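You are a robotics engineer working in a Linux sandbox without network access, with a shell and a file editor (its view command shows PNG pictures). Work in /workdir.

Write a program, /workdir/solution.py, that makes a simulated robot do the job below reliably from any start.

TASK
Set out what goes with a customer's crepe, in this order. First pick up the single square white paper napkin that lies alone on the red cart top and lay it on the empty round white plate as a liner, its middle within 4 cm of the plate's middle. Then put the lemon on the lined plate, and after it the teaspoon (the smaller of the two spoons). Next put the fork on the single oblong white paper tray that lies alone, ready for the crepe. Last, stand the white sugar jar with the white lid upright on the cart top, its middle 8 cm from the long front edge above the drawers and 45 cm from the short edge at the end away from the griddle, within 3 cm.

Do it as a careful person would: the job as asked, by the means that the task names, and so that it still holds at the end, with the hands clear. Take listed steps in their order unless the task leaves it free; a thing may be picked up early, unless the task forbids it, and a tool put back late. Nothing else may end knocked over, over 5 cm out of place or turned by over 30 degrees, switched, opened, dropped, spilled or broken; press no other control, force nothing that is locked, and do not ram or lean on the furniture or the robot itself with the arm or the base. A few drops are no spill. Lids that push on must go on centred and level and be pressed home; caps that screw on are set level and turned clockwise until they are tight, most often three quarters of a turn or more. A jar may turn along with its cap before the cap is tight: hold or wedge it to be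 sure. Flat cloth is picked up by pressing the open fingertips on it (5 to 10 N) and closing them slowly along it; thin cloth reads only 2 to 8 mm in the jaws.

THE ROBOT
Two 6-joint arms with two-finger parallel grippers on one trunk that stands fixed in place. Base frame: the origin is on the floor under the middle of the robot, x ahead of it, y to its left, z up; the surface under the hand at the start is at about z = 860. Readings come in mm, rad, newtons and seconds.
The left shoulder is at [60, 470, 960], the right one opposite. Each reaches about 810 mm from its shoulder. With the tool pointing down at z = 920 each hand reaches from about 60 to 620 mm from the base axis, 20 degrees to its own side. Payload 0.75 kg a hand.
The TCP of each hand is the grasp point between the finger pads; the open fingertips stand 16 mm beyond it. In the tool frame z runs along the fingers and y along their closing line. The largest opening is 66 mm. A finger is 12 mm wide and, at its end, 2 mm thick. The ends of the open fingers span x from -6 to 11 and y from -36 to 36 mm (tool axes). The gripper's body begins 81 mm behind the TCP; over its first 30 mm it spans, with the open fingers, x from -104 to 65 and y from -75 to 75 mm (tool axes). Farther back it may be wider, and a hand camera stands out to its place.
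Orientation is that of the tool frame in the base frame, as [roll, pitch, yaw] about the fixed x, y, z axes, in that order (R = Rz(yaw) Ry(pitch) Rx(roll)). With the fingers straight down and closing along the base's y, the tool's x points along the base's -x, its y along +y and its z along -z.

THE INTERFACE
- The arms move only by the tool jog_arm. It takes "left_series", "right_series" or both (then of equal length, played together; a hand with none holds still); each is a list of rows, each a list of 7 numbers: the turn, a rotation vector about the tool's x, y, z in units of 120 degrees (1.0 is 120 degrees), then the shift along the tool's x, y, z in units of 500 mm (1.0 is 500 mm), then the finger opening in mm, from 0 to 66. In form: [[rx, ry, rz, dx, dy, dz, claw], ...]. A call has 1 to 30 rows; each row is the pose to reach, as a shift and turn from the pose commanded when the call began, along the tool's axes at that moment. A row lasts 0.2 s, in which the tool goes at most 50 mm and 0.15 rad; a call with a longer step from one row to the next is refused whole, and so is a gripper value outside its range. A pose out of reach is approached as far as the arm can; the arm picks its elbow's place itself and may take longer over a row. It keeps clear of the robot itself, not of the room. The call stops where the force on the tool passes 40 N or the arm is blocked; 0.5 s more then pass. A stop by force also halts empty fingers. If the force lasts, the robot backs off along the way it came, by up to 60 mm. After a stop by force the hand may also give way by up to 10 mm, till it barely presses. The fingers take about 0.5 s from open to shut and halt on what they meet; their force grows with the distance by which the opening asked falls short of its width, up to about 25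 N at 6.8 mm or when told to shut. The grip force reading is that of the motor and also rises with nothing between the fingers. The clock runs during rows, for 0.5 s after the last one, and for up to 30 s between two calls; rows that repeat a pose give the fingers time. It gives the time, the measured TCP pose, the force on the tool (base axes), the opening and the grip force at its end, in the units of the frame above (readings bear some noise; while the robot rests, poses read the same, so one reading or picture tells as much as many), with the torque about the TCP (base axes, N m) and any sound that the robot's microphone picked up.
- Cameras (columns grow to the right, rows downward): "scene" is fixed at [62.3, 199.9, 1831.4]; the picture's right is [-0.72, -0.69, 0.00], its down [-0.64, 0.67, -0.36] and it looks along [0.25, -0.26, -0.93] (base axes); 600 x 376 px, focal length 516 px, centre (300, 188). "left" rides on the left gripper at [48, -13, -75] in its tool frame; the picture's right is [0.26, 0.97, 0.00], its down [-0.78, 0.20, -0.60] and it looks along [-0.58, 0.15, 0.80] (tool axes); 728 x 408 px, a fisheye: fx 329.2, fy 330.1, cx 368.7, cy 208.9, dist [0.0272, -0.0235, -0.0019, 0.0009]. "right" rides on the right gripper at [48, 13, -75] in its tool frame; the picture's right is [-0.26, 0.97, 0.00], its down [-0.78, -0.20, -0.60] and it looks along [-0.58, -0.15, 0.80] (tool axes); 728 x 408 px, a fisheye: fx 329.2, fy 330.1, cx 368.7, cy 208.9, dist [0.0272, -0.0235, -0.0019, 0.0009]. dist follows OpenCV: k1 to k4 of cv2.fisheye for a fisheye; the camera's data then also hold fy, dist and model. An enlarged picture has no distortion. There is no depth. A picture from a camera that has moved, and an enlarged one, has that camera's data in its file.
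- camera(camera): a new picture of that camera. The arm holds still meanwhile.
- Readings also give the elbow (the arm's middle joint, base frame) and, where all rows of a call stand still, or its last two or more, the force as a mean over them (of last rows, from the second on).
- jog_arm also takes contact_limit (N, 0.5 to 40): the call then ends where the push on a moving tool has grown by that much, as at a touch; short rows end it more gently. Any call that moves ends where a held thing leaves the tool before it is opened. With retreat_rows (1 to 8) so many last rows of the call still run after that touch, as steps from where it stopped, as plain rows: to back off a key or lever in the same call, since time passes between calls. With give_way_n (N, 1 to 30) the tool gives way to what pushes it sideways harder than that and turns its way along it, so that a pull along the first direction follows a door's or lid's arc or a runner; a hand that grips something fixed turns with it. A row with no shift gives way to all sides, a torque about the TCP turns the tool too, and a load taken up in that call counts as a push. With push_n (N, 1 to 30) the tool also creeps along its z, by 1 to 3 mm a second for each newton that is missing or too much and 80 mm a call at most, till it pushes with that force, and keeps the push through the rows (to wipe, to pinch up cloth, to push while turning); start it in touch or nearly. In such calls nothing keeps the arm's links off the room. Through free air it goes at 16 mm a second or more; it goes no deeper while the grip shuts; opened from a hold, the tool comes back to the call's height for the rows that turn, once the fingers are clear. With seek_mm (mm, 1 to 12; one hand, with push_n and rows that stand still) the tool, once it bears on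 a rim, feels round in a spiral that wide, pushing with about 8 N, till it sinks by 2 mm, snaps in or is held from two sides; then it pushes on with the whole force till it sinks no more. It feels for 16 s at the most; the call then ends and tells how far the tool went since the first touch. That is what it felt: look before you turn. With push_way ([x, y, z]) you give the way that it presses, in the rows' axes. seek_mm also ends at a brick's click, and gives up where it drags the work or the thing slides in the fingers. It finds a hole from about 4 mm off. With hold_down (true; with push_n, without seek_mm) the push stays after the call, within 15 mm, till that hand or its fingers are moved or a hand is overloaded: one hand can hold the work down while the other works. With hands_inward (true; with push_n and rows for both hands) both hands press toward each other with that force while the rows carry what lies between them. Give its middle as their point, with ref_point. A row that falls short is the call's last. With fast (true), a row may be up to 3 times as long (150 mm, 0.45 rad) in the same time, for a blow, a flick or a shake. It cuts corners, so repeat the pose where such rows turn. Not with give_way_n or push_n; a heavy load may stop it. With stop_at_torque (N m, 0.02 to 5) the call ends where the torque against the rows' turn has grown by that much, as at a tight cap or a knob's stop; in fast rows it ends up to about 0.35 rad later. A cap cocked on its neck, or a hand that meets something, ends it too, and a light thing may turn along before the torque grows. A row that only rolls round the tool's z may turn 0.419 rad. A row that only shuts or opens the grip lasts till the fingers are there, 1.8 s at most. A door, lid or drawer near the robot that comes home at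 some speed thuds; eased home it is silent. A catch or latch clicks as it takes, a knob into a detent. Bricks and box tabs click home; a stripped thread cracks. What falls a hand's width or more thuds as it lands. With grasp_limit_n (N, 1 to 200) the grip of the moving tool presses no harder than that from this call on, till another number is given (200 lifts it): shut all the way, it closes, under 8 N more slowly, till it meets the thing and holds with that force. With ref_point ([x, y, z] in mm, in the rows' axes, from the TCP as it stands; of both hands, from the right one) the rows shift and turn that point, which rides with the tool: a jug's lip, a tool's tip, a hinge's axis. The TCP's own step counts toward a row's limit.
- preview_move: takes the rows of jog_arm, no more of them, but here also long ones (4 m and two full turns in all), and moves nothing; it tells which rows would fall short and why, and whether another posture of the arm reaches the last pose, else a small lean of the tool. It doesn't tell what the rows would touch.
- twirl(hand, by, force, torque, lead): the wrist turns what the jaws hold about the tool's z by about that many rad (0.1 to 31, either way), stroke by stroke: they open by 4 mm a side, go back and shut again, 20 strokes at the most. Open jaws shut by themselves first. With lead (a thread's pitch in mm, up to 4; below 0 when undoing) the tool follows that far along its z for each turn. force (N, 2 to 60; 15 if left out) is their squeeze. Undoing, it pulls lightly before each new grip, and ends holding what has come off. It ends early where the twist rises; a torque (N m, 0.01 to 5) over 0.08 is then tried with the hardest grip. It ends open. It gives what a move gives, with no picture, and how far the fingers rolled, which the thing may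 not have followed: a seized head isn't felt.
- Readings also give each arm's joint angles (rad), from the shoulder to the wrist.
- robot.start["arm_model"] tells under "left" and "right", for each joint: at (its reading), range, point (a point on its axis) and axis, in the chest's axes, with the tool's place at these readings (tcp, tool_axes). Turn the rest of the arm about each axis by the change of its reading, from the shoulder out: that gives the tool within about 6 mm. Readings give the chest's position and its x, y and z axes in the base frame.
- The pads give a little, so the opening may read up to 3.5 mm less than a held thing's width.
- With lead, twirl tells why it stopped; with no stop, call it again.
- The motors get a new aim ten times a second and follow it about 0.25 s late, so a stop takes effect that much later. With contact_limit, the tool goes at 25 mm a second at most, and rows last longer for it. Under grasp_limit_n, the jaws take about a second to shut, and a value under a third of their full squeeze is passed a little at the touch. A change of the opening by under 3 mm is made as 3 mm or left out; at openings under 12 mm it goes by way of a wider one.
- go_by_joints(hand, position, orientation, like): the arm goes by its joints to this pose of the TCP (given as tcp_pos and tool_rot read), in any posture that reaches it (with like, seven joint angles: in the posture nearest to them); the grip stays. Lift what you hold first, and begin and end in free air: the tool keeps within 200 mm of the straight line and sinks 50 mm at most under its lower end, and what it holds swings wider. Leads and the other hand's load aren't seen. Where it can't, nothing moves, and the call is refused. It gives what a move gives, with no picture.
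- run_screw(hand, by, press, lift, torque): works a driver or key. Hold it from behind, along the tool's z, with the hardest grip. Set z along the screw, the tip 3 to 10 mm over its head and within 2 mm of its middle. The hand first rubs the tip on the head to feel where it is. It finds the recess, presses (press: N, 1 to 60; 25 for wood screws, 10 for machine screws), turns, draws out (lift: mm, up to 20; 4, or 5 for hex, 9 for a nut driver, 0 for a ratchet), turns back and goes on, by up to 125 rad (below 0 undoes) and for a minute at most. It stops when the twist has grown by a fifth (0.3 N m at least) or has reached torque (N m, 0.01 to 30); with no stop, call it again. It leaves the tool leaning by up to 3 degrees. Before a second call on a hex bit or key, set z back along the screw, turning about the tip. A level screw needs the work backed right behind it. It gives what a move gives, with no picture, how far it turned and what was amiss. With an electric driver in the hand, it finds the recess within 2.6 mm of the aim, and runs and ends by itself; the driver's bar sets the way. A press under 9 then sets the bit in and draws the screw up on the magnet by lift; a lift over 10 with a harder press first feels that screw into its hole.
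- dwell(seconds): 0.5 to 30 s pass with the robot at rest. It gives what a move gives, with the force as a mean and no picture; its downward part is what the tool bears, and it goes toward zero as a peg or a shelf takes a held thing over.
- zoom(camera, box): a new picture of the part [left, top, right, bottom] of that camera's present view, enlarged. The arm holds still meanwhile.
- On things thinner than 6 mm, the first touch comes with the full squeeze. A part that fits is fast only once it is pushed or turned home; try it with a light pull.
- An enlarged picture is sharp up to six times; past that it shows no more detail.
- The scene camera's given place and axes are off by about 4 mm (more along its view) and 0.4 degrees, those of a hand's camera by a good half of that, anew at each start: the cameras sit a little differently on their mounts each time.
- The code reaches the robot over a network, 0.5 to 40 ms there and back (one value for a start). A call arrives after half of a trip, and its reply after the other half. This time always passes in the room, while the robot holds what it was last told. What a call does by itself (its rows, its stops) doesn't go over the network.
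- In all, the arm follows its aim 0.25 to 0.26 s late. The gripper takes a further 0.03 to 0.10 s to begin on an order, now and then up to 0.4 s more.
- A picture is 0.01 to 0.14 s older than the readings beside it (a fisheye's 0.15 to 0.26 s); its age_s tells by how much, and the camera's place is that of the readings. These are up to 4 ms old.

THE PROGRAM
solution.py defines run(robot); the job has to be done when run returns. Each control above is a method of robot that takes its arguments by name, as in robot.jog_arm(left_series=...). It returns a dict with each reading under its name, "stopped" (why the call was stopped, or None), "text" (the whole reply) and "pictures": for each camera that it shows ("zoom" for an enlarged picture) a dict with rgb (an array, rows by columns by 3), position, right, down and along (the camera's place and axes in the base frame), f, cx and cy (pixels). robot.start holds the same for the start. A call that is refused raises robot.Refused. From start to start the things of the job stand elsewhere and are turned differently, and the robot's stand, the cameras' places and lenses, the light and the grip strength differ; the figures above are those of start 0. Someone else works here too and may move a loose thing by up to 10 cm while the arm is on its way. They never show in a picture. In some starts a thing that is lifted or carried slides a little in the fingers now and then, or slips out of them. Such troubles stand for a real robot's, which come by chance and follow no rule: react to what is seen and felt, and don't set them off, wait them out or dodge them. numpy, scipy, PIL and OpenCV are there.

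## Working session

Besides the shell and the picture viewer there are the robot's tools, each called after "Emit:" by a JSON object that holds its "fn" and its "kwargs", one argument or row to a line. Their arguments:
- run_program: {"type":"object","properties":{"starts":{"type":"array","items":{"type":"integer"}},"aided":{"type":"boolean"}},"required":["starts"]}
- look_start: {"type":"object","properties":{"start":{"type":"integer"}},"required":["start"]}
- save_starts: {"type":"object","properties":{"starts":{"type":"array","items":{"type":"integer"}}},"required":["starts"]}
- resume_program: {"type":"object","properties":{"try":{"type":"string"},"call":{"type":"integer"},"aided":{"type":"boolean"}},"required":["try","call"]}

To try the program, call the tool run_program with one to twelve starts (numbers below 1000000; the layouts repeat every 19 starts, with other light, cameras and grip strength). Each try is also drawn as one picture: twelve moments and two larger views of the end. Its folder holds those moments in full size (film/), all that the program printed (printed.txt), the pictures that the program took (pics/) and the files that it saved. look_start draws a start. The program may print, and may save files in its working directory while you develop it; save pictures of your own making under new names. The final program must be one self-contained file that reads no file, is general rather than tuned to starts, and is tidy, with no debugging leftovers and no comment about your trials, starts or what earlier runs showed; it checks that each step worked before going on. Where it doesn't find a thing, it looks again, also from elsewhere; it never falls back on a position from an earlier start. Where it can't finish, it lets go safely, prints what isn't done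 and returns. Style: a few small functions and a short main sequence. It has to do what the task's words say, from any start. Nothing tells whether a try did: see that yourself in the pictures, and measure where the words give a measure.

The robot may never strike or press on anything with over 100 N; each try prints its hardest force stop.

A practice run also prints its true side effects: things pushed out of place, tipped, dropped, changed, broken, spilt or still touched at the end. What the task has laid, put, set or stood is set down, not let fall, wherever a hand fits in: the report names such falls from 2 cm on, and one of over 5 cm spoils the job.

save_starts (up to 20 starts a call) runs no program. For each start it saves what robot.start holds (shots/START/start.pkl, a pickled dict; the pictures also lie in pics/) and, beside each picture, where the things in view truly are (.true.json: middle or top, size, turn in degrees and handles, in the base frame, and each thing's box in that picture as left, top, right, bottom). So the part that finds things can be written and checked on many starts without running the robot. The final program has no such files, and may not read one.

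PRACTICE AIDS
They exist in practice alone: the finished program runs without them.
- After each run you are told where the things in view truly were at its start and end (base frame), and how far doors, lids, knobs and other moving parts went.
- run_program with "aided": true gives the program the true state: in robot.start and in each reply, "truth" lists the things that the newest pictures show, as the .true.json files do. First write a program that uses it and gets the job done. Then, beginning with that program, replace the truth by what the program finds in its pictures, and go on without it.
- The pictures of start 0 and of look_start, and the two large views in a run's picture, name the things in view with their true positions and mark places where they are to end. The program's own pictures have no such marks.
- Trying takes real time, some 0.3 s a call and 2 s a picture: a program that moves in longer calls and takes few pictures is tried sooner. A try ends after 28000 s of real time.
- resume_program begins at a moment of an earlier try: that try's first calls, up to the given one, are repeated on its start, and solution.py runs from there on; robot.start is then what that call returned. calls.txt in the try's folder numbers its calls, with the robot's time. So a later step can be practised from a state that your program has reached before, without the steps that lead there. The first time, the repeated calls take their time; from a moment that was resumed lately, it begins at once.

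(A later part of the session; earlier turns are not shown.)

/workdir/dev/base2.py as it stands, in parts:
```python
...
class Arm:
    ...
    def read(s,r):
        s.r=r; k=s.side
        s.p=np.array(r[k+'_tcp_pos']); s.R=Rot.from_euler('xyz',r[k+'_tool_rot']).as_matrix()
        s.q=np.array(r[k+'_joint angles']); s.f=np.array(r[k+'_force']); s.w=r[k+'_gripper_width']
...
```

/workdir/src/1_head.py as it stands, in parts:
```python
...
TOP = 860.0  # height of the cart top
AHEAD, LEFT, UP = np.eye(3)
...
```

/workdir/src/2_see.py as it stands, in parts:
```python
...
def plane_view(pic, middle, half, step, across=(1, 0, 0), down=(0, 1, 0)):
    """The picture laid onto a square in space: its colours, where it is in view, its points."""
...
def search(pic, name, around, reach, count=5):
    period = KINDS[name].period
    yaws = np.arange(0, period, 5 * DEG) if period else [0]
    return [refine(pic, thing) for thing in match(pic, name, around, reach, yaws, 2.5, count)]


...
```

```bash
cd /workdir && cat src/5_job.py && cat dev/spy.py && cat dev/tr.sh && cat dev/pics.py && cat tmp/p1.py && cat tmp/p8.py && cat dev/tools.py
```

```text
# ---------------------------------------------------------------- the job

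STEPS = ("napkin", "lemon", "teaspoon", "fork", "jar")
DISHES = {"napkin": "plate", "lemon": "plate", "teaspoon": "plate", "fork": "tray"}
FLOORS = {"plate": 6.0, "tray": 2.0}  # their height over the cart top
WORK_AREA = np.array([450.0, 80.0, TOP]), 450  # middle and radius of what the hands can get at


class Cart:
    """The robot at the cart, and what it knows of the things there."""

    def __init__(self, robot):
        self.robot = robot
        self.hands = {side: Hand(robot, side) for side in ("left", "right")}
        self.things, self.corner, self.scene, self.laid = {}, None, None, set()

    def marks(self, but=None):
        return [thing for name, thing in self.things.items()
                if name in ("plate", "platter", "tray", "napkin") and name != but]

    def others(self, *but):
        return [thing for name, thing in self.things.items() if name not in but]

    def survey(self):
        self.scene = self.robot.camera(camera="scene")["pictures"]["scene"]
        self.things = sort_out([thing for name in KINDS for thing in search(self.scene, name, *WORK_AREA)])
        if "lemon" in self.things:
            self.things["lemon"] = lemon_from_its_shape(self.scene, self.things["lemon"])
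        self.corner = cart_corner(self.scene, np.array([230.0, -300.0, TOP])) or self.corner
        for name, dish in DISHES.items():
            if name in self.things and dish in self.things and apart(self.things[name].place, self.things[dish].place) < 50:
                self.things[name] = self.things[name]._replace(place=self.things[name].place + UP * FLOORS[dish])
        note('SURVEY', *[f"{t.name[:5]} {t.place[0]:.0f},{t.place[1]:.0f},{t.yaw / DEG:.0f} {merit(t):.2f};" for t in self.things.values()], self.corner and self.corner.place)

    def goal(self, name):
        if name == "jar":
            return within(self.corner, Pose(np.array([80.0, 450.0, 0.0]), np.eye(3)))
        return raised(frame_of(self.things[DISHES[name]]), FLOORS[DISHES[name]])

    def done(self, name):
        if name == "napkin":
            return name in self.laid and name not in self.things
        return name in self.things and apart(self.things[name].place, self.goal(name).place) < {"jar": 18, "fork": 35}.get(name, 65)


def look_closer(cart, hand, thing):
    """The thing as the hand's camera finds it; it has to be about where it was."""
    pic = hand.look(cart.marks())
    if thing.name == "jar":
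        seen = jar_from_the_side(pic, thing)
    elif thing.name == "lemon":
        seen = lemon_from_its_shape(pic, thing)._replace(score=0 if has_left(pic, thing) else 1)
    else:
        seen = refine(pic, match(pic, thing.name, foot(thing), 25, thing.yaw + np.arange(-24, 25, 4) * DEG, 1.5)[0])
    note('   closer', seen.name, seen.place, seen.place - thing.place, '%.0f %.2f %.2f' % ((seen.yaw - thing.yaw) / DEG, seen.score, seen.whole), 'err', hand.error[:3], hand.error[3:] / DEG)
    if seen.score < 0.35 or apart(seen.place, thing.place) > 19:
        raise Trouble(f"the {thing.name} is not where it was")
    if KINDS[thing.name].colour is steel:  # a slanted view tells little about its place along its length
        along = toward(seen.yaw)
        seen = seen._replace(place=seen.place - 0.7 * along * (along @ (seen.place - thing.place)))
    return seen


def take_round(cart, hand, thing, grip):
    """Bring the open fingers round the lemon or the jar, looking on the way, and shut them."""
    for distance in (62, 42):
        hand.go(backed(within(frame_of(thing), grip), distance), step=12, slack=3)
        thing = look_closer(cart, hand, thing)
    hand.go(within(frame_of(thing), grip), step=10, slack=6)
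    hand.grip(0, 5)
    return thing


def take_flat(cart, hand, thing, grip):
    """Set the fingertips down on the napkin or beside a handle, and shut them there."""
    grasp = within(frame_of(thing), grip)
    hand.go(raised(backed(grasp, 20), 20), HANDLING[thing.name].opening, step=20, slack=5)
    hand.go(raised(grasp, 10), step=10, slack=5)
    if thing.name == "napkin":
        hand.press(7)
        if has_left(hand.look(cart.marks("napkin")), thing):
            raise Trouble("the napkin is not where it was")
        hand.press(7, 0, rows=12)
    else:
        hand.press(2)
        hand.grip(0)
    return thing


def holds(hand, name):
    least, most = HANDLING[name].widths
    return hand.opening == 0 and least <= hand.width - hand.shut_width <= most


def pick_up(cart, hand, name):
    """Take hold of a thing. Gives the thing as last seen and the tool's pose in its frame."""
    thing = cart.things[name]
    grip = plan_grip(hand, thing, cart.others(name))
    high, hover = approach(hand, within(frame_of(thing), grip))
    hand.go(high, 66)
    hand.look(cart.marks())
    note('   high err', hand.error[:3], hand.error[3:] / DEG)
    hand.go(hover, step=30, slack=8)
    take = take_round if name in ("lemon", "jar") else take_flat
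    thing = take(cart, hand, look_closer(cart, hand, thing), grip)
    note('   grasp off', hand.pose.place - within(frame_of(thing), grip).place)
    if not holds(hand, name):
        raise Trouble(f"the fingers do not hold the {name}")
    return thing, grip


def let_go(hand, name):
    """Lower what the hand holds until it is borne, and open the fingers."""
    if name == "napkin":  # pressed open, so that it spreads out again
        hand.press(7)
        hand.press(7, HANDLING[name].release, rows=12)
    else:
        hand.press(2)
        hand.jog(raised(hand.pose, 6))
        hand.grip(HANDLING[name].release, 1 if name in ("teaspoon", "fork") else 6)


def put_down(cart, hand, thing, grip):
    name, handling = thing.name, HANDLING[thing.name]
    lifted, over, spot = (within(frame, grip) for frame in plan_carry(hand, thing, grip, cart.goal(name), cart.others(name, "tray")))
    hand.go(lifted, step=12, slack=7)
    if name == "napkin" and not has_left(hand.look(cart.marks(name)), thing):
        raise Trouble("the napkin did not come up")
    hand.go(over, step=handling.step, slack=7)
    hand.look(cart.marks(name))
    note('   over err', hand.error[:3], hand.error[3:] / DEG)
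    hand.go(raised(spot, 12), step=10, slack=5)
    if name in DISHES:
        has_left(hand.look(cart.marks(name)), cart.things[DISHES[name]])
    cart.laid.add(name)
    let_go(hand, name)
    note('   put off', hand.pose.place - spot.place)


def withdraw(hand):
    """Take the open hand away from what it is at, and park it."""
    hand.jog(raised(backed(hand.pose, 20), 0 if hand.side == "right" else 15), step=10)
    hand.jog(backed(hand.pose, 60), step=20)
    hand.jog(approach(hand, backed(hand.pose, -100))[0], step=35)
    hand.go(hand.parked, 66, slack=40)


def run(robot):
    cart = Cart(robot)
    for hand in cart.hands.values():
        hand.go(hand.parked, slack=40)
        hand.grip(0)
        hand.shut_width = hand.width
        hand.grip(66)
    cart.survey()
    for name in STEPS:
        hand = cart.hands[HANDLING[name].side]
        for _ in range(3):
            note('STEP', name)
            try:
                put_down(cart, hand, *pick_up(cart, hand, name))
            except Trouble as trouble:
                print(trouble); note('TROUBLE', trouble)
                hand.grip(HANDLING[name].release, 4)
            withdraw(hand)
            cart.survey()
            zoom_at(cart, cart.goal(name).place, 120)
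            if cart.done(name):
                break
        else:
            print("not done:", name)


def zoom_at(cart, point, half):
    (u, v), h = project(cart.scene, point), half * cart.scene["f"] / np.linalg.norm(cart.scene["position"] - point)
    box = np.clip([u - 1.6 * h, v - h, u + 1.6 * h, v + h], 0, [600, 376, 600, 376])
    return cart.robot.zoom(camera="scene", box=box.tolist())["pictures"]["zoom"]

# ---- development only: log every call ----
import pickle as _pk, traceback as _tb, time as _tm
_LOG=[]; _OUT=open('trace.txt','w')
np.set_printoptions(precision=1,suppress=True,linewidth=200)
def note(*a): print(*a,file=_OUT,flush=True)
class _Spy:
    def __init__(s,robot): s._r=robot; s.start=robot.start; s.Refused=robot.Refused; s.n=0
    def __getattr__(s,name):
        def call(**kw):
            r=getattr(s._r,name)(**kw); s.n+=1; _LOG.append((name,kw,r))
            extra=[l[:230] for l in r['text'].split('\n') if not l.startswith(('time','left_','right_','chest','taken')) and 'allow a turn' not in l and 'f, cx' not in l]
            k=kw.get('hand') or ('left' if 'left_series' in kw else 'right' if 'right_series' in kw else None)
            opts={a:b for a,b in kw.items() if 'series' not in a and a not in('hand','like','orientation')}
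            if k and k+'_tcp_pos' in r: note(s.n,'%.1f'%r['time'],k[0],name[:3],np.array(r[k+'_tcp_pos']),'F',np.array(r[k+'_force']),'w',r[k+'_gripper_width'],r[k+'_gripper_force'],'q',np.degrees(r[k+'_joint angles'])[[3,4,5,6]].round().astype(int),opts or '',extra or '')
            else: note(s.n,name,opts,extra or '')
            return r
        return call
_run=run
def run(robot):
    try: _run(_Spy(robot))
    finally: _pk.dump((robot.start,_LOG),open('log.pkl','wb'))
#!/bin/sh
# compact trace
sed -e 's/  */ /g' -e 's/\[ /[/g' -e 's/ \]/]/g' -e 's/stopped in row \([0-9]*\) (\(left\|right\) hand): the force on the tool changed.*/TOUCH r\1/' -e "s/{'contact_limit': \([0-9]*\)}/c\1/" -e "s/{'push_n': \([0-9]*\)}/p\1/" -e 's/ jog / /' -e '/ camera {/d' -e '/ zoom {/d' "$1" | cut -c1-${2:-230}
"""pics.py RUN cols width calls... : montage of pictures of those calls"""
import sys,pickle,numpy as np
from PIL import Image,ImageDraw
ims=[]; cols=int(sys.argv[1]); w=int(sys.argv[2]); L=None
for a in sys.argv[3:]:
    if not a.isdigit(): L=pickle.load(open(f'/workdir/runs/{a}/log.pkl','rb'))[1]; run=a; continue
    n,k,r=L[int(a)-1]; (c,p),=r['pictures'].items(); i=Image.fromarray(p['rgb'])
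    if c in('left','right'): i=i.rotate(180)
    i=i.resize((w,round(i.height*w/i.width)),Image.LANCZOS); ImageDraw.Draw(i).text((3,3),f'{run} {a}',fill=(0,255,0)); ims.append(i)
h=max(i.height for i in ims); M=Image.new('RGB',(w*cols,h*((len(ims)+cols-1)//cols)))
for k,i in enumerate(ims): M.paste(i,((k%cols)*w,(k//cols)*h))
M.save('/workdir/tmp/a.png')
import sys,pickle,json,time; sys.path.insert(0,'/workdir/dev')
from tools import truth
exec(open('src/1_head.py').read()+open('src/2_see.py').read())
np.set_printoptions(precision=2,suppress=True,linewidth=200)
N={'plate':'side plate','tray':'paper tray','napkin':'paper napkin','jar':'sugar jar','lemon':'lemon','teaspoon':'teaspoon','fork':'fork'}
pics=[(s,[r for n,k,r in pickle.load(open(f'runs/007_start{s}/log.pkl','rb'))[1] if n=='camera'][0]['pictures']['scene']) for s in (1,4,5,7,11,17)]
pics+=[(s,pickle.load(open(f'shots/{s}/start.pkl','rb'))['pictures']['scene']) for s in list(range(20,40))+[0,2,3,8,9,10,12,13,14,15,16,18,19]]
def evaluate(names,score=lambda pic,t:t.score):
  for n in names:
    good=[];bad=[]
    for s,pic in pics:
        T=truth(s); c=T[N[n]]['centre']
        F=search(pic,n,np.array((450,80,TOP)),380); a=[t for t in F if apart(t.place,c)<19]; b=[t for t in F if apart(t.place,c)>=19]
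        good.append(max([score(pic,t) for t in a]+[-1])); bad.append(max(score(pic,t) for t in b))
    good=np.array(good); bad=np.array(bad); m=good-bad; o=np.argsort(m)[:7]
    print(n,'good',np.percentile(good,[10,25,50]),'bad',np.percentile(bad,[50,90,100]),'worst',[(pics[i][0],round(good[i].item(),2),round(bad[i].item(),2)) for i in o])
exec(open('tmp/p1.py').read().split('pics=')[0])
CUT=('teaspoon','tablespoon','fork')
def steel(rgb, step):
    r, g, _ = channels(rgb)
    r0, g0, _ = channels(cv2.medianBlur(rgb, int(28 / step) * 2 + 1))
    darker = (1 - r / (r0 + 1) - 0.15) / 0.35
    greyer = ((r0 - g0 - r + g) / np.maximum(r0 - g0, 90) - 0.3) / 0.5
    brighter = (g - g0 - 22) / 35
    disc = cv2.getStructuringElement(cv2.MORPH_ELLIPSE, (int(3.5 / step) * 2 + 1,) * 2)
    return cv2.morphologyEx(np.clip(np.max([darker, greyer, np.minimum(brighter, (r - r0 - 10) / 30)], 0), 0, 1), cv2.MORPH_CLOSE, disc)
for n in CUT: KINDS[n]=KINDS[n]._replace(colour=steel)
def beyond(pic,t):
    half=KINDS[t.name].outline[:,0].max()
    rgb,iv,_=plane_view(pic,t.place,140,1,toward(t.yaw),toward(t.yaw+np.pi/2)); c=np.where(iv,steel(rgb,1),1)[136:145].max(0)
    d=np.arange(half+6,half+22).astype(int)
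    return max(c[140+d].mean(),c[140-d].mean())
def rivals(pic,c,reach=45):
    out=[]
    for n in CUT:
        t=search(pic,n,c,reach,1)[0]; out.append((t,beyond(pic,t)))
    return out
cases=[]
for s in (1,4,5,7,11,17):
    T=truth(s); o=np.array(T['paper napkin']['centre'])-[290,230,860]
    Z=[r['pictures']['zoom'] for n,k,r in pickle.load(open(f'runs/007_start{s}/log.pkl','rb'))[1] if n=='zoom']
    for n,c in (('teaspoon',T['teaspoon']['centre']),('fork',T['fork']['centre']),('tablespoon',o+[688,-88,0])):
        c=np.array([c[0],c[1],TOP]); pic=max(Z,key=lambda p:plane_view(p,c,100,5)[1].sum()); cases.append((s,n,pic,c))
L0=pickle.load(open('runs/009_start0/log.pkl','rb'))[1]; L5=pickle.load(open('runs/009_start5/log.pkl','rb'))[1]
z=lambda L,i:L[i-1][2]['pictures']['zoom']
cases+=[(0,'tsp on plate',z(L0,85),np.array([482,200,TOP+8])),(0,'none',z(L0,60),np.array([482,200,TOP+8])),(5,'none',z(L5,61),np.array([478,205,TOP+8])),(0,'fork tray',z(L0,133),np.array([270,-9,TOP+3])),(5,'fork tray',z(L5,123),np.array([266,-4,TOP+3]))]
acc=[]
for s,n,pic,c in cases:
    R=rivals(pic,c,60 if s==0 or n=='none' else 35); print(s,n[:12].ljust(12),' | '.join('%s %.2f %.2f b%.2f'%(t.name[:3],t.score,t.whole,b) for t,b in R))
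    t=max(R,key=lambda x:x[0].score-x[1])[0]; v,iv,_=plane_view(pic,t.place,120,1,toward(t.yaw),toward(t.yaw+np.pi/2))
    acc.append(np.vstack([(v*iv[...,None])[90:150],np.repeat(np.uint8(255*steel(v,1)*iv)[90:150,:,None],3,2)]))
acc+=[acc[0]*0]*(-len(acc)%6)
cv2.imwrite('tmp/a.png',np.vstack([np.hstack(acc[i:i+6]) for i in range(0,len(acc),6)])[...,::-1])
import numpy as np, cv2, pickle, json
from scipy.spatial.transform import Rotation as Rot
from scipy.ndimage import map_coordinates, gaussian_filter
from scipy.optimize import least_squares
def rotv(v): return Rot.from_rotvec(np.asarray(v,float)).as_matrix()
def rvec(R): return Rot.from_matrix(R).as_rotvec()
def axes(pic):
    A=np.array([pic['right'],pic['down'],pic['along']],float).T
    u,_,v=np.linalg.svd(A); return u@v
def project(pic,P,pos=None,A=None):
    pos=np.array(pic['position']) if pos is None else pos; A=axes(pic) if A is None else A
    c=(np.asarray(P,float)-pos)@A
    if 'dist' in pic:
        r=np.hypot(c[...,0],c[...,1])+1e-9; th=np.arctan2(r,c[...,2]); k=pic['dist']; t=np.minimum(th,1.4)
        s=th*(1+k[0]*t**2+k[1]*t**4+k[2]*t**6+k[3]*t**8)/r
    else: s=1/c[...,2]
    return np.stack([pic['cx']+pic['f']*s*c[...,0],pic['cy']+pic.get('fy',pic['f'])*s*c[...,1]],-1)
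def truth(s):
    T={}
    for c in ['scene','left','right']:
        for t in json.load(open(f'/workdir/shots/{s%19}/pics/000_{c}.true.json'))['things']: T.setdefault(t['name'],t)
    return T
def outlines(T):
    """points and outward normals of the pale things"""
    P=[];N=[];I=[]
    a=np.linspace(0,2*np.pi,90,endpoint=False); n=np.stack([np.cos(a),np.sin(a),0*a],1)
    c=np.array(T['side plate']['centre']); P.append(c+[0,0,9]+n*[98.5,100,0]);N.append(n);I+= [0]*90
    P.append(c+[140,-510,6]+n*150);N.append(n);I+=[1]*90
    k=np.array(T['paper napkin']['corners']); m=k.mean(0)
    for i in range(4):
        t=np.linspace(.08,.92,12)[:,None]; P.append(k[i]*(1-t)+k[(i+1)%4]*t); o=(k[i]+k[(i+1)%4])/2-m; N.append(np.tile(o/np.linalg.norm(o),(12,1)));I+=[2]*12
    m=np.array(T['paper tray']['centre'])+[0,0,4]
    for o,e in (([50,0,0],[0,75,0]),([-50,0,0],[0,75,0]),([0,90,0],[35,0,0]),([0,-90,0],[35,0,0])):
        t=np.linspace(-1,1,12)[:,None]; P.append(m+o+t*np.array(e)); N.append(np.tile(np.array(o)/np.linalg.norm(o),(12,1)));I+=[3]*12
    return np.concatenate(P),np.concatenate(N),np.array(I)
def fitpose(pic,P,N,prior=(8,.06),show=None):
    rgb=pic['rgb'].astype(float); r,g,b=rgb.transpose(2,0,1)
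    white=gaussian_filter(np.clip(2*np.minimum(g,b)-r,0,None),.7); red=gaussian_filter(r-np.maximum(g,b),.7)
    p0,A0=np.array(pic['position']),axes(pic); piv=p0+A0[:,2]*85
    def pose(x): R=rotv(x[3:]); return piv+x[:3]+R@(p0-piv),R@A0
    x=np.zeros(6); H,W=r.shape
    for reach in (40,30,20,10,6,4,3):
        u=project(pic,P,*pose(x)); tn=project(pic,P+np.cross(N,[0,0,1]),*pose(x))-u; n=tn[:,::-1]*[1,-1]; n/=np.linalg.norm(n,axis=1)[:,None]
        n*=np.sign(((project(pic,P+N,*pose(x))-u)*n).sum(1))[:,None]
        t=np.arange(-reach-3,reach+3.1,.5); S=u[:,None]+t[None,:,None]*n[:,None]
        w=map_coordinates(white,[S[...,1],S[...,0]],order=1,cval=np.nan); rd=map_coordinates(red,[S[...,1],S[...,0]],order=1,cval=np.nan)
        e=w[:,4:-8]-w[:,8:-4]; e=np.where((rd[:,12:]>20)&(w[:,:-12]>80)&(rd[:,:-12]<45),e,0); e=np.nan_to_num(e)
        j=e.argmax(1); ok=e.max(1)>30; d=t[6:-6][j]; tg=u+d[:,None]*n
        def res(x): return np.r_[((project(pic,P[ok],*pose(x))-tg[ok])*n[ok]).sum(1),x[:3]/prior[0],x[3:]/prior[1]]
        sol=least_squares(res,x,loss='cauchy',f_scale=max(1,reach/4),x_scale=[1,1,1,.005,.005,.005]); x=sol.x
    rr=res(x)[:-6]; J=sol.jac; sd=np.sqrt(np.diag(np.linalg.inv(J.T@J)))
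    if show:
        im=pic['rgb'].copy()
        for q in project(pic,P): cv2.circle(im,tuple(int(v) for v in np.clip(q,-9,999)),1,(0,0,255),-1)
        for q in project(pic,P,*pose(x))[ok]: cv2.circle(im,tuple(int(v) for v in q),1,(0,255,0),-1)
        cv2.imwrite(show,im[...,::-1])
    return pose(x),x,ok,rr,sd
def planeview(pic,origin,eu,ev,nu,nv,res,pose=None):
    u,v=np.meshgrid(np.arange(nu)-nu/2,np.arange(nv)-nv/2)
    P=np.asarray(origin,float)+res*(u[...,None]*np.asarray(eu,float)+v[...,None]*np.asarray(ev,float))
    q=project(pic,P,*(pose or (None,None))).astype(np.float32)
    return cv2.remap(pic['rgb'],q[...,0],q[...,1],cv2.INTER_LINEAR)
def grid(im,step):
    im=im.copy(); h,w=im.shape[:2]
    for k in range(-40,40):
        for x in (int(w/2+k*step),):
            if 0<=x<w: im[::3,x]=(0,255,0) if k else (0,255,255)
        for y in (int(h/2+k*step),):
            if 0<=y<h: im[y,::3]=(0,255,0) if k else (0,255,255)
    return im
def fk(model,q):
    R=np.eye(3); t=np.zeros(3)
    for a,p,d in zip(model['axis'],model['point'],np.asarray(q)-model['at']):
        Q=rotv(np.array(a)*d); t=t+R@(np.array(p)-Q@p); R=R@Q
    return R@model['tcp']+t+[0,0,959.8],R@np.array(model['tool_axes']).T
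```

View /workdir/start0/pics/000_scene.png

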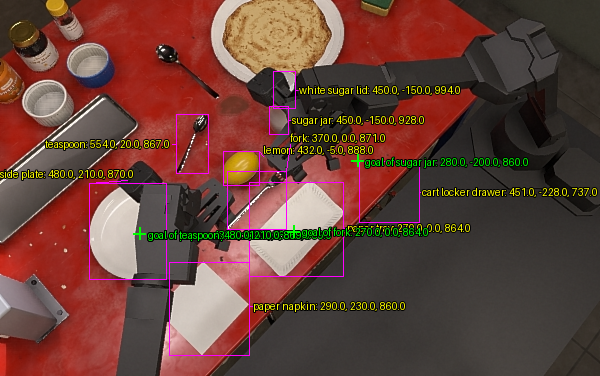

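```bash
cd /workdir && ls runs && grep -n zoom runs/009_start0/trace.txt | cut -c1-60; grep -n zoom runs/009_start5/trace.txt | cut -c1-60; python dev/pics.py 3 500 009_start0 $(grep zoom runs/009_start0/trace.txt | cut -d' ' -f1) 009_start5 $(grep zoom runs/009_start5/trace.txt | cut -d' ' -f1 | head -5); nproc
```

```text
002_start0
003_start0
003_start19
004_start2
005_start15
005_start3
005_start7
007_start1
007_start11
007_start17
007_start4
007_start5
007_start7
008_start0
009_start0
009_start5
010_start1
010_start2
010_start3
010_start4
010_start6
010_start8
46:33 zoom {'camera': 'scene', 'box': [49.100527214785714, 1
88:60 zoom {'camera': 'scene', 'box': [49.100527214785714, 1
123:85 zoom {'camera': 'scene', 'box': [49.100527214785714, 
140:96 zoom {'camera': 'scene', 'box': [49.100527214785714, 
157:107 zoom {'camera': 'scene', 'box': [49.100527214785714,
193:133 zoom {'camera': 'scene', 'box': [198.34829241653966,
231:160 zoom {'camera': 'scene', 'box': [268.3947939191587, 
45:32 zoom {'camera': 'scene', 'box': [289.996961208731, 229
89:61 zoom {'camera': 'scene', 'box': [289.996961208731, 229
108:74 zoom {'camera': 'scene', 'box': [289.996961208731, 22
127:87 zoom {'camera': 'scene', 'box': [289.996961208731, 22
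144:98 zoom {'camera': 'scene', 'box': [289.996961208731, 22
179:123 zoom {'camera': 'scene', 'box': [224.43268645131923,
196:134 zoom {'camera': 'scene', 'box': [224.43268645131923,
213:145 zoom {'camera': 'scene', 'box': [224.43268645131923,
251:172 zoom {'camera': 'scene', 'box': [155.46160888074655,
2
```

View /workdir/tmp/a.png

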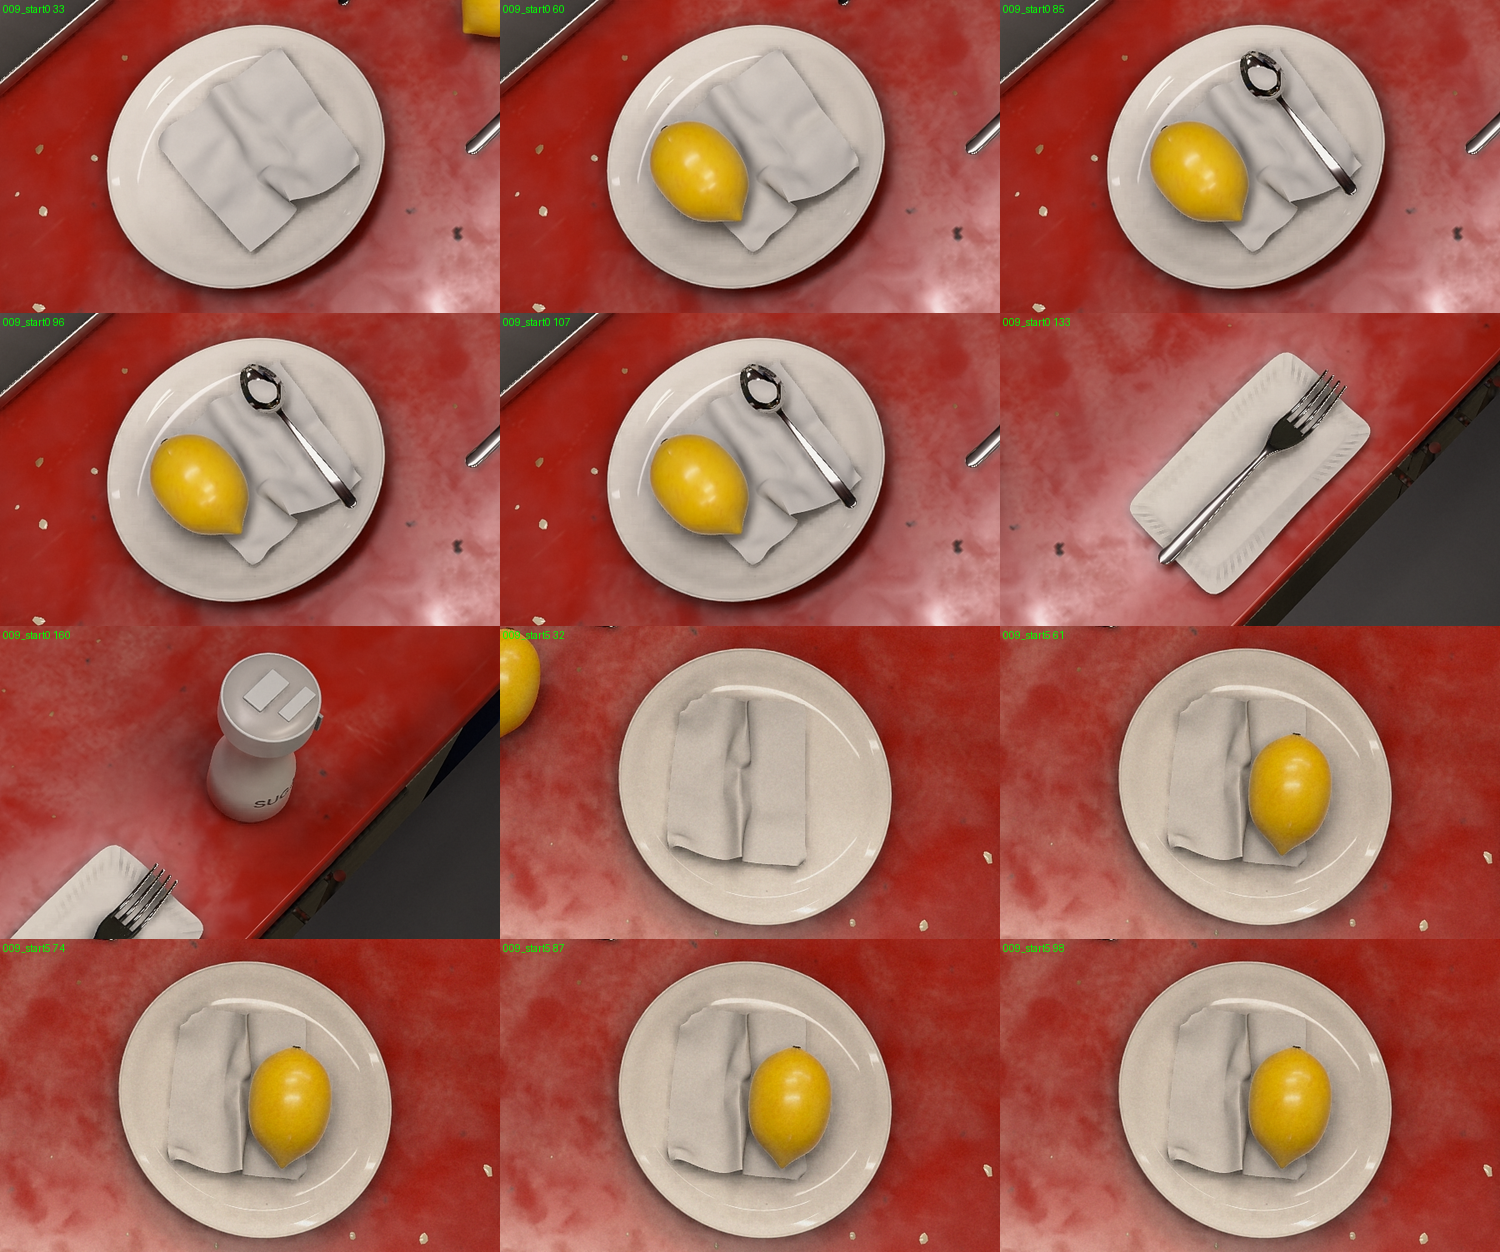

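```bash
cd /workdir && sh dev/tr.sh runs/009_start0/trace.txt 200 | sed -n 1,105p
```

```text
1 3.1 l [37.9 228.4 1116.7] F [-0.1 -7.2 1.] w 65.9 0.1 q [100 -1 101 10] 
2 4.4 l [37.7 229.5 1117.] F [1. -3.4 -2.7] w 0.0 18.4 q [100 -1 101 10] 
3 5.7 l [37.9 229.5 1117.1] F [0.9 -4.2 0.8] w 65.6 0.1 q [100 -1 101 10] 
4 8.9 r [39.3 -228.9 1118.6] F [0. 8. 3.2] w 65.9 0.1 q [100 -1 101 10] 
5 10.2 r [39. -230.1 1118.6] F [-1. 8.4 4.4] w 0.0 18.8 q [100 -1 101 10] 
6 12.0 r [38.9 -230.1 1118.5] F [1.7 0.9 0.5] w 65.9 0.1 q [100 -1 101 10] 
SURVEY plate 482,200,0 0.95; teasp 554,8,295 0.77; table 690,-102,0 0.75; lemon 432,-17,89 0.72; fork 368,-9,270 0.61; tray 270,-9,91 0.57; napki 292,221,2 0.54; jar 448,-159,0 0.40; platt 618,-310,0 
STEP napkin
 plan cost 0.00
8 20.5 l [289.6 224.6 1060.8] F [-9.2 8.3 -6.4] w 65.6 0.1 q [95 1 90 48] 
 high err [-1.5 -7.1 2.6] [-2. 2.3 2.3]
10 21.8 l [296.4 223.6 980.] F [1.9 0.5 6.3] w 65.6 0.2 q [108 -3 73 48] 
 closer napkin [291.5 221. 860.] [0. 0. 0.] 0 0.64 0.22 err [-0.5 -7.9 3.4] [-2.1 2.3 3.1]
12 23.5 l [292.5 229.9 915.9] F [1.4 -1. 5.8] w 41.9 0.1 q [116 -4 61 49] 
13 24.8 l [292.5 228.3 886.1] F [1.2 0.6 6.1] w 41.9 0.0 q [119 -4 56 49] 
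14 26.7 l [293.3 227.2 876.1] F [1.7 -1.3 16.7] w 41.6 0.1 q [120 -4 54 49] {'push_n': 7, 'push_way': [0.03998933418663417, -0.04054904578234617, 0.9983769969492738]} 
 bare napkin 0.000 seen 0.73
16 29.9 l [293.1 226.9 876.2] F [2.3 -2.8 12.8] w 1.9 15.8 q [120 -4 54 49] {'push_n': 7, 'push_way': [0.04498481403766025, -0.031555421592175864, 0.9984891696328697]} 
 grasp off [2.1 -1.4 0.2]
 plan cost 0.00
17 32.2 l [287.8 232.5 944.3] F [-0.6 -1. -9.6] w 1.6 15.2 q [112 -3 70 47] 
18 33.3 l [290.2 229. 960.8] F [0.7 0.4 -7.8] w 1.6 15.4 q [112 -3 70 47] 
 bare napkin 0.191 seen 0.84
20 35.7 l [481.8 204.6 974.4] F [-16.5 11.4 -5.7] w 1.6 14.7 q [67 -3 83 23] 
21 36.6 l [483.9 206.1 962.2] F [-13.7 10.3 -3.6] w 1.6 15.3 q [67 -3 84 23] 
 over err [1.1 -7.1 1.3] [-2.8 1.8 2.5]
23 38.8 l [483.4 205.9 898.5] F [2. -2.3 5.5] w 1.6 15.9 q [74 -3 73 23] 
24 39.7 l [479.5 207.2 892.8] F [5.9 -2.7 6.] w 1.6 14.9 q [76 -4 73 25] 
 bare plate 0.000 seen 0.49
26 41.7 l [481.8 205.7 882.6] F [11.5 -6.8 15.9] w 1.6 15.1 q [76 -4 70 25] {'push_n': 7, 'push_way': [0.020998456534033823, -0.05954425618766471, 0.9980047827431722]} 
27 44.8 l [483.6 207.3 882.8] F [-0.8 2.9 10.2] w 47.4 0.1 q [77 -4 70 25] {'push_n': 7, 'push_way': [0.034992854604336196, -0.052536216975953016, 0.9980057344687431]} 
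 put off [3.5 0.1 0.8]
28 46.3 l [477.5 209.4 895.2] F [-6.5 5. -6.3] w 48.0 0.1 q [74 -3 76 24] 
29 47.6 l [479. 208. 947.6] F [0. 0.3 -7.9] w 48.0 0.1 q [66 -3 85 24] 
30 49.1 l [414.3 248. 1066.1] F [14.7 -10.9 4.4] w 48.0 0.2 q [74 -3 94 23] 
31 52.0 l [32.8 243.1 1120.5] F [2.1 4.2 -8.8] w 65.9 0.1 q [100 -3 105 10] 
SURVEY plate 482,200,0 0.95; teasp 554,8,295 0.77; table 690,-102,0 0.75; lemon 432,-17,88 0.73; fork 368,-9,270 0.61; tray 270,-9,91 0.57; jar 448,-159,0 0.39; platt 618,-310,0 0.35; [192.9 -657.7 86
STEP lemon
 plan cost 0.25
34 60.2 l [317.5 151. 1058.4] F [-9.9 10.7 -5.4] w 65.9 0.0 q [83 4 85 -45] 
 high err [0. -5.7 3.9] [-2. 2.4 2.3]
36 62.5 l [424.1 22.6 985.6] F [-14.9 16.4 -4.1] w 65.9 0.1 q [57 8 72 -47] 
 bare lemon 0.000 seen 1.00
 closer lemon [431.7 -17.2 888.] [-0.4 0.1 0.] -3 1.00 0.81 err [0.5 -7.9 5.8] [-1.7 2.5 2.6]
38 64.0 l [431.3 11.4 954.] F [3. -3. 6.2] w 65.9 0.1 q [57 9 68 -50] 
39 65.0 l [427.7 12.2 947.1] F [4. -3.3 6.4] w 65.9 0.1 q [58 10 68 -51] 
 bare lemon 0.000 seen 1.00
 closer lemon [431.2 -17. 888.] [-0.5 0.2 0.] -0 1.00 0.81 err [1.2 -10.1 7.1] [-1.8 2.2 2.7]
41 66.2 l [428.4 8.1 930.4] F [2.4 -2.5 6.2] w 65.9 0.0 q [59 10 66 -52] 
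 bare lemon 0.000 seen 1.00
 closer lemon [431.5 -17.7 888.] [0.3 -0.6 0.] -0 1.00 0.81 err [1.1 -10.5 6.4] [-1.7 2.4 2.8]
43 68.0 l [427.4 -3.9 886.9] F [-14.1 17.6 0.1] w 65.9 0.1 q [59 10 62 -52] 
44 69.9 l [428.2 -5.9 886.8] F [-15.4 19.1 0.5] w 52.5 24.2 q [58 10 62 -53] 
 grasp off [-2.1 0.6 -3.7]
 plan cost 0.28
45 71.4 l [428.9 -6. 912.8] F [-6.4 7.8 -7.9] w 52.5 23.3 q [52 9 69 -51] 
46 72.5 l [430.3 -6.5 926.6] F [12. -12.1 -4.3] w 52.5 24.2 q [52 9 69 -51] 
47 78.6 l [482.6 234. 935.1] F [15. -11.4 -2.7] w 52.5 24.0 q [95 -19 52 37] 
 over err [0.9 -10. 0.6] [-1.6 2.2 2.8]
49 80.1 l [483.7 238.2 926.6] F [3. -0.8 5.5] w 52.5 24.2 q [97 -21 50 39] 
50 81.2 l [483.4 237.2 907.2] F [-1.9 2.5 2.4] w 52.5 24.1 q [97 -21 49 40] 
 bare plate 0.000 seen 0.62
52 83.2 l [483.9 236.3 899.8] F [3.3 -1.5 5.5] w 52.5 24.2 q [97 -21 48 40] {'push_n': 2, 'push_way': [0.37648574724615536, -0.10960954103211973, 0.9199153388411524]} 
53 84.1 l [482.4 237.8 898.4] F [1.5 0.4 -1.7] w 52.5 23.6 q [98 -21 48 40] 
54 86.2 l [481.9 238. 898.3] F [5.3 -2.9 1.3] w 65.9 0.2 q [98 -22 48 40] 
 put off [-1.5 2.9 1.8]
55 87.7 l [473.9 238. 920.1] F [0.3 1.4 -8.5] w 65.9 0.0 q [96 -21 53 38] 
56 89.0 l [454.3 234.1 976.] F [2. -0.4 -8.8] w 65.9 0.0 q [94 -19 61 37] 
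57 90.3 l [417.1 256.8 1060.7] F [0.3 -0.2 -8.9] w 65.9 0.1 q [85 -6 81 25] 
58 93.2 l [38.1 242.1 1121.4] F [2. 7.8 -10.4] w 65.9 0.1 q [101 -4 103 10] 
SURVEY plate 482,200,0 0.95; lemon 490,232,175 0.77; teasp 554,8,295 0.77; table 690,-102,0 0.75; fork 369,-8,270 0.66; tray 270,-9,91 0.57; jar 448,-159,0 0.39; platt 618,-310,0 0.35; [192.9 -657.7 8
STEP teaspoon
 plan cost 0.50
61 101.3 l [374.3 209.2 1055.2] F [-11.7 7.9 -5.1] w 65.9 0.2 q [91 6 76 -32] 
 high err [0.8 -6.3 2.9] [-2.5 2.3 2.3]
63 103.7 l [521.8 83. 960.7] F [-16.5 11.3 -2.] w 65.9 0.1 q [63 14 57 -37] 
 closer teaspoon [555.5 7.5 868.] [1.5 -1. 0.] -1 0.76 0.85 err [2.1 -7.3 6.6] [-2.1 2.3 2.6]
65 105.4 l [539.5 50.7 911.7] F [-18.6 15.4 -0.7] w 28.2 0.1 q [54 15 56 -37] 
66 106.7 l [542.3 41.2 883.6] F [-18.9 14.9 0.8] w 28.2 0.1 q [54 15 53 -38] 
67 108.6 l [544.5 38.6 875.3] F [2.8 -0.8 4.6] w 28.2 0.0 q [54 16 51 -39] {'push_n': 2, 'push_way': [0.4881772468829074, -0.04849319569122704, 0.8713962276699829]} 
68 109.7 l [544.6 38.6 874.9] F [-12.3 9.8 3.5] w 6.1 25.1 q [54 16 51 -39] 
 grasp off [3.1 -2.7 1.]
 plan cost 0.29
69 111.4 l [538.4 43.4 885.9] F [-2.8 3. -8.3] w 6.1 25.3 q [51 14 57 -37] 
70 112.7 l [540.9 40.7 911.5] F [3.7 -4.1 -7.2] w 6.1 25.1 q [50 14 58 -36] 
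71 117.0 l [449.3 168.2 926.1] F [12.9 -10.6 -3.] w 6.1 24.5 q [102 -33 40 58] 
72 117.9 l [446.5 168.6 925.5] F [5.2 -3.9 0.4] w 6.1 25.3 q [102 -33 41 58] 
73 118.8 l [446.8 169.9 922.6] F [-1.9 0.7 3.9] w 6.1 24.8 q [102 -32 41 58] 
 over err [1. -3.1 0.] [-3.3 2.4 3.1]
75 120.4 l [449.3 166.3 892.4] F [-2.4 1.9 5.] w 6.1 24.8 q [103 -35 39 61] 
 bare plate 0.000 seen 0.45
77 122.4 l [449.9 165.6 890.8] F [-0.3 -0.2 7.1] w 6.1 25.0 q [103 -36 38 61] {'push_n': 2, 'push_way': [0.5269433002033015, -0.05909909578347375, 0.847843178452495]} 
78 123.3 l [449.5 165.9 890.7] F [-1.3 2. 0.3] w 6.1 25.1 q [103 -35 39 61] 
79 124.4 l [448.5 166.6 890.] F [-5. 6.5 -0.3] w 22.1 0.0 q [103 -35 39 60] 
 put off [-0.4 1.4 10.1]
80 125.9 l [437.9 170.6 906.8] F [3. -1.4 -7.8] w 22.1 0.1 q [103 -32 43 57] 
81 127.4 l [409.3 171.5 961.3] F [2.1 -1.3 -8.6] w 22.1 0.1 q [102 -30 51 56] 
82 128.9 l [374.5 196.3 1059.2] F [-0.7 0. -8.2] w 22.1 0.1 q [88 -12 78 38] 
83 131.8 l [41. 235.4 1121.9] F [1. 2.3 -9.4] w 65.9 0.1 q [99 -4 105 8] 
SURVEY plate 482,200,0 0.94; lemon 490,232,174 0.77; table 690,-102,0 0.75; fork 369,-8,270 0.65; tray 270,-9,91 0.57; teasp 774,62,2 0.45; jar 448,-159,0 0.39; platt 618,-310,0 0.35; [192.9 -657.7 86
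STEP teaspoon
 plan cost 12.70
86 140.8 l [412.4 254.9 1056.4] F [-10.5 8. -5.] w 65.9 0.0 q [95 -17 69 40] 
 high err [-0.3 -4.4 -1.] [-3.7 2.3 1.9]
88 143.8 l [667. 110.9 940.4] F [-20.9 12. 0.4] w 65.9 0.1 q [55 -2 29 20] 
```

```bash
cd /workdir && cat > tmp/p9.py <<'EOF'
exec(open('tmp/p1.py').read().split('pics=')[0])
acc=[]
for run in ['009_start0','009_start5']+[f'010_start{s}' for s in (1,2,3,4,6,8)]:
    L=pickle.load(open(f'runs/{run}/log.pkl','rb'))[1]
    S=[r['pictures']['scene'] for n,k,r in L if n=='camera' and k['camera']=='scene']
    print(run,len(S),[n for n,k,r in L].count('zoom'))
    if len(S)<2: continue
    a,b=S[:2]; A=np.array((450,80,TOP))
    pa=max(search(a,'plate',A,450),key=merit); pb=max(search(b,'plate',A,450),key=merit)
    va=plane_view(a,pa.place-UP*11,110,1)[0].astype(np.float32); vb=plane_view(b,pb.place-UP*11,110,1)[0].astype(np.float32)
    d=cv2.GaussianBlur(vb-va,(0,0),2)
    acc.append(np.vstack([vb,np.clip(128+6*d,0,255)]).astype(np.uint8))
cv2.imwrite('tmp/a.png',np.hstack(acc)[...,::-1])
EOF
python tmp/p9.py
```

```text
009_start0 8 7
009_start5 10 9
010_start1 1 0
010_start2 1 0
010_start3 1 0
010_start4 1 0
010_start6 1 0
010_start8 1 0
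```

View /workdir/tmp/a.png

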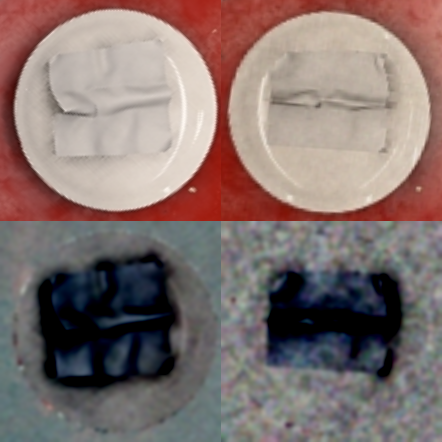

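```bash
cd /workdir && cat > tmp/p10.py <<'EOF'
import pickle,glob
for run in sorted(glob.glob('runs/00[89]*')+glob.glob('runs/010*')):
    L=pickle.load(open(run+'/log.pkl','rb'))[1]
    w=[(r['left_gripper_width'],r['left_gripper_force']) for n,k,r in L[:30] if 'left_series' in k and k['left_series'][-1][-1]==0]
    print(run,w)
L=pickle.load(open('runs/009_start0/log.pkl','rb'))[1]
print(L[25][2]['text']); print(L[25][2].keys())
EOF
python tmp/p10.py
```

```text
runs/008_start0 []
runs/009_start0 [(0.0, 18.4), (1.9, 15.8), (1.6, 15.2), (1.6, 15.4), (1.6, 14.7), (1.6, 15.3), (1.6, 15.9), (1.6, 14.9), (1.6, 15.1)]
runs/009_start5 [(0.0, 19.7), (1.6, 21.3), (1.6, 21.2), (1.6, 20.7), (1.6, 21.0), (1.6, 21.0), (1.6, 20.8), (1.6, 20.9)]
runs/010_start1 [(1.7, 26.7), (1.7, 26.4), (1.7, 27.1), (1.7, 26.3), (1.7, 26.9), (1.7, 27.0), (1.7, 26.9), (1.7, 26.9)]
runs/010_start2 [(1.5, 32.7), (1.5, 33.3), (1.5, 33.3), (1.5, 32.5), (1.5, 33.1), (1.5, 33.0), (1.5, 33.4)]
runs/010_start3 [(1.6, 32.7), (1.6, 33.1), (1.6, 33.3), (1.6, 32.7), (1.6, 32.9), (1.6, 33.3), (1.6, 33.5)]
runs/010_start4 [(1.5, 29.9), (1.5, 29.7), (1.5, 30.0), (1.5, 30.7), (1.5, 29.9), (1.5, 29.7), (1.5, 29.4)]
runs/010_start6 [(1.7, 21.3), (1.7, 20.9), (1.7, 21.2), (1.7, 21.2), (1.7, 21.1), (1.7, 21.2), (1.7, 21.2)]
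runs/010_start8 [(1.9, 14.2), (1.9, 14.2), (1.9, 13.9), (1.9, 13.1), (1.9, 13.9), (1.9, 13.9), (1.9, 13.3)]
time: 41.7
left_tcp_pos: [481.8, 205.7, 882.6]
left_tool_rot: [3.089, 0.035, 2.966]
left_force: [11.5, -6.8, 15.9]
left_mean force: [5.63, -3.36, 10.07]
left_ft_torque: [0.13, 0.53, 0.06]
left_gripper_width: 1.6
left_gripper_force: 15.1
left_joint angles: [0.585, 0.571, 0.0, 1.333, -0.066, 1.227, 0.429]
left_elbow: [237.0, 353.1, 1180.1]
right_tcp_pos: [38.9, -230.0, 1118.3]
right_tool_rot: [-3.128, 0.003, -1.64]
right_force: [0.1, 0.3, 0.3]
right_mean force: [0.34, -0.14, -0.06]
right_ft_torque: [0.0, 0.06, 0.0]
right_gripper_width: 65.9
right_gripper_force: 0.0
right_joint angles: [1.67, -0.372, 0.0, 1.752, -0.014, 1.761, 0.168]
right_elbow: [65.1, -523.2, 1261.1]
left joints allow a turn about the tool's z of: [3.491, -2.618]
chest position: [-0.2, 0.1, 959.8]
chest axes: [[1.0, 0.0, 0.0003], [0.0, 1.0, 0.0001], [-0.0003, -0.0001, 1.0]]
dict_keys(['stopped', 'text', 'time', 'left_tcp_pos', 'left_tool_rot', 'left_force', 'left_mean force', 'left_ft_torque', 'left_gripper_width', 'left_gripper_force', 'left_joint angles', 'left_elbow', 'right_tcp_pos', 'right_tool_rot', 'right_force', 'right_mean force', 'right_ft_torque', 'right_gripper_width', 'right_gripper_force', 'right_joint angles', 'right_elbow', "left joints allow a turn about the tool's z of", 'chest position', 'chest axes', 'truth', 'pictures'])
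```

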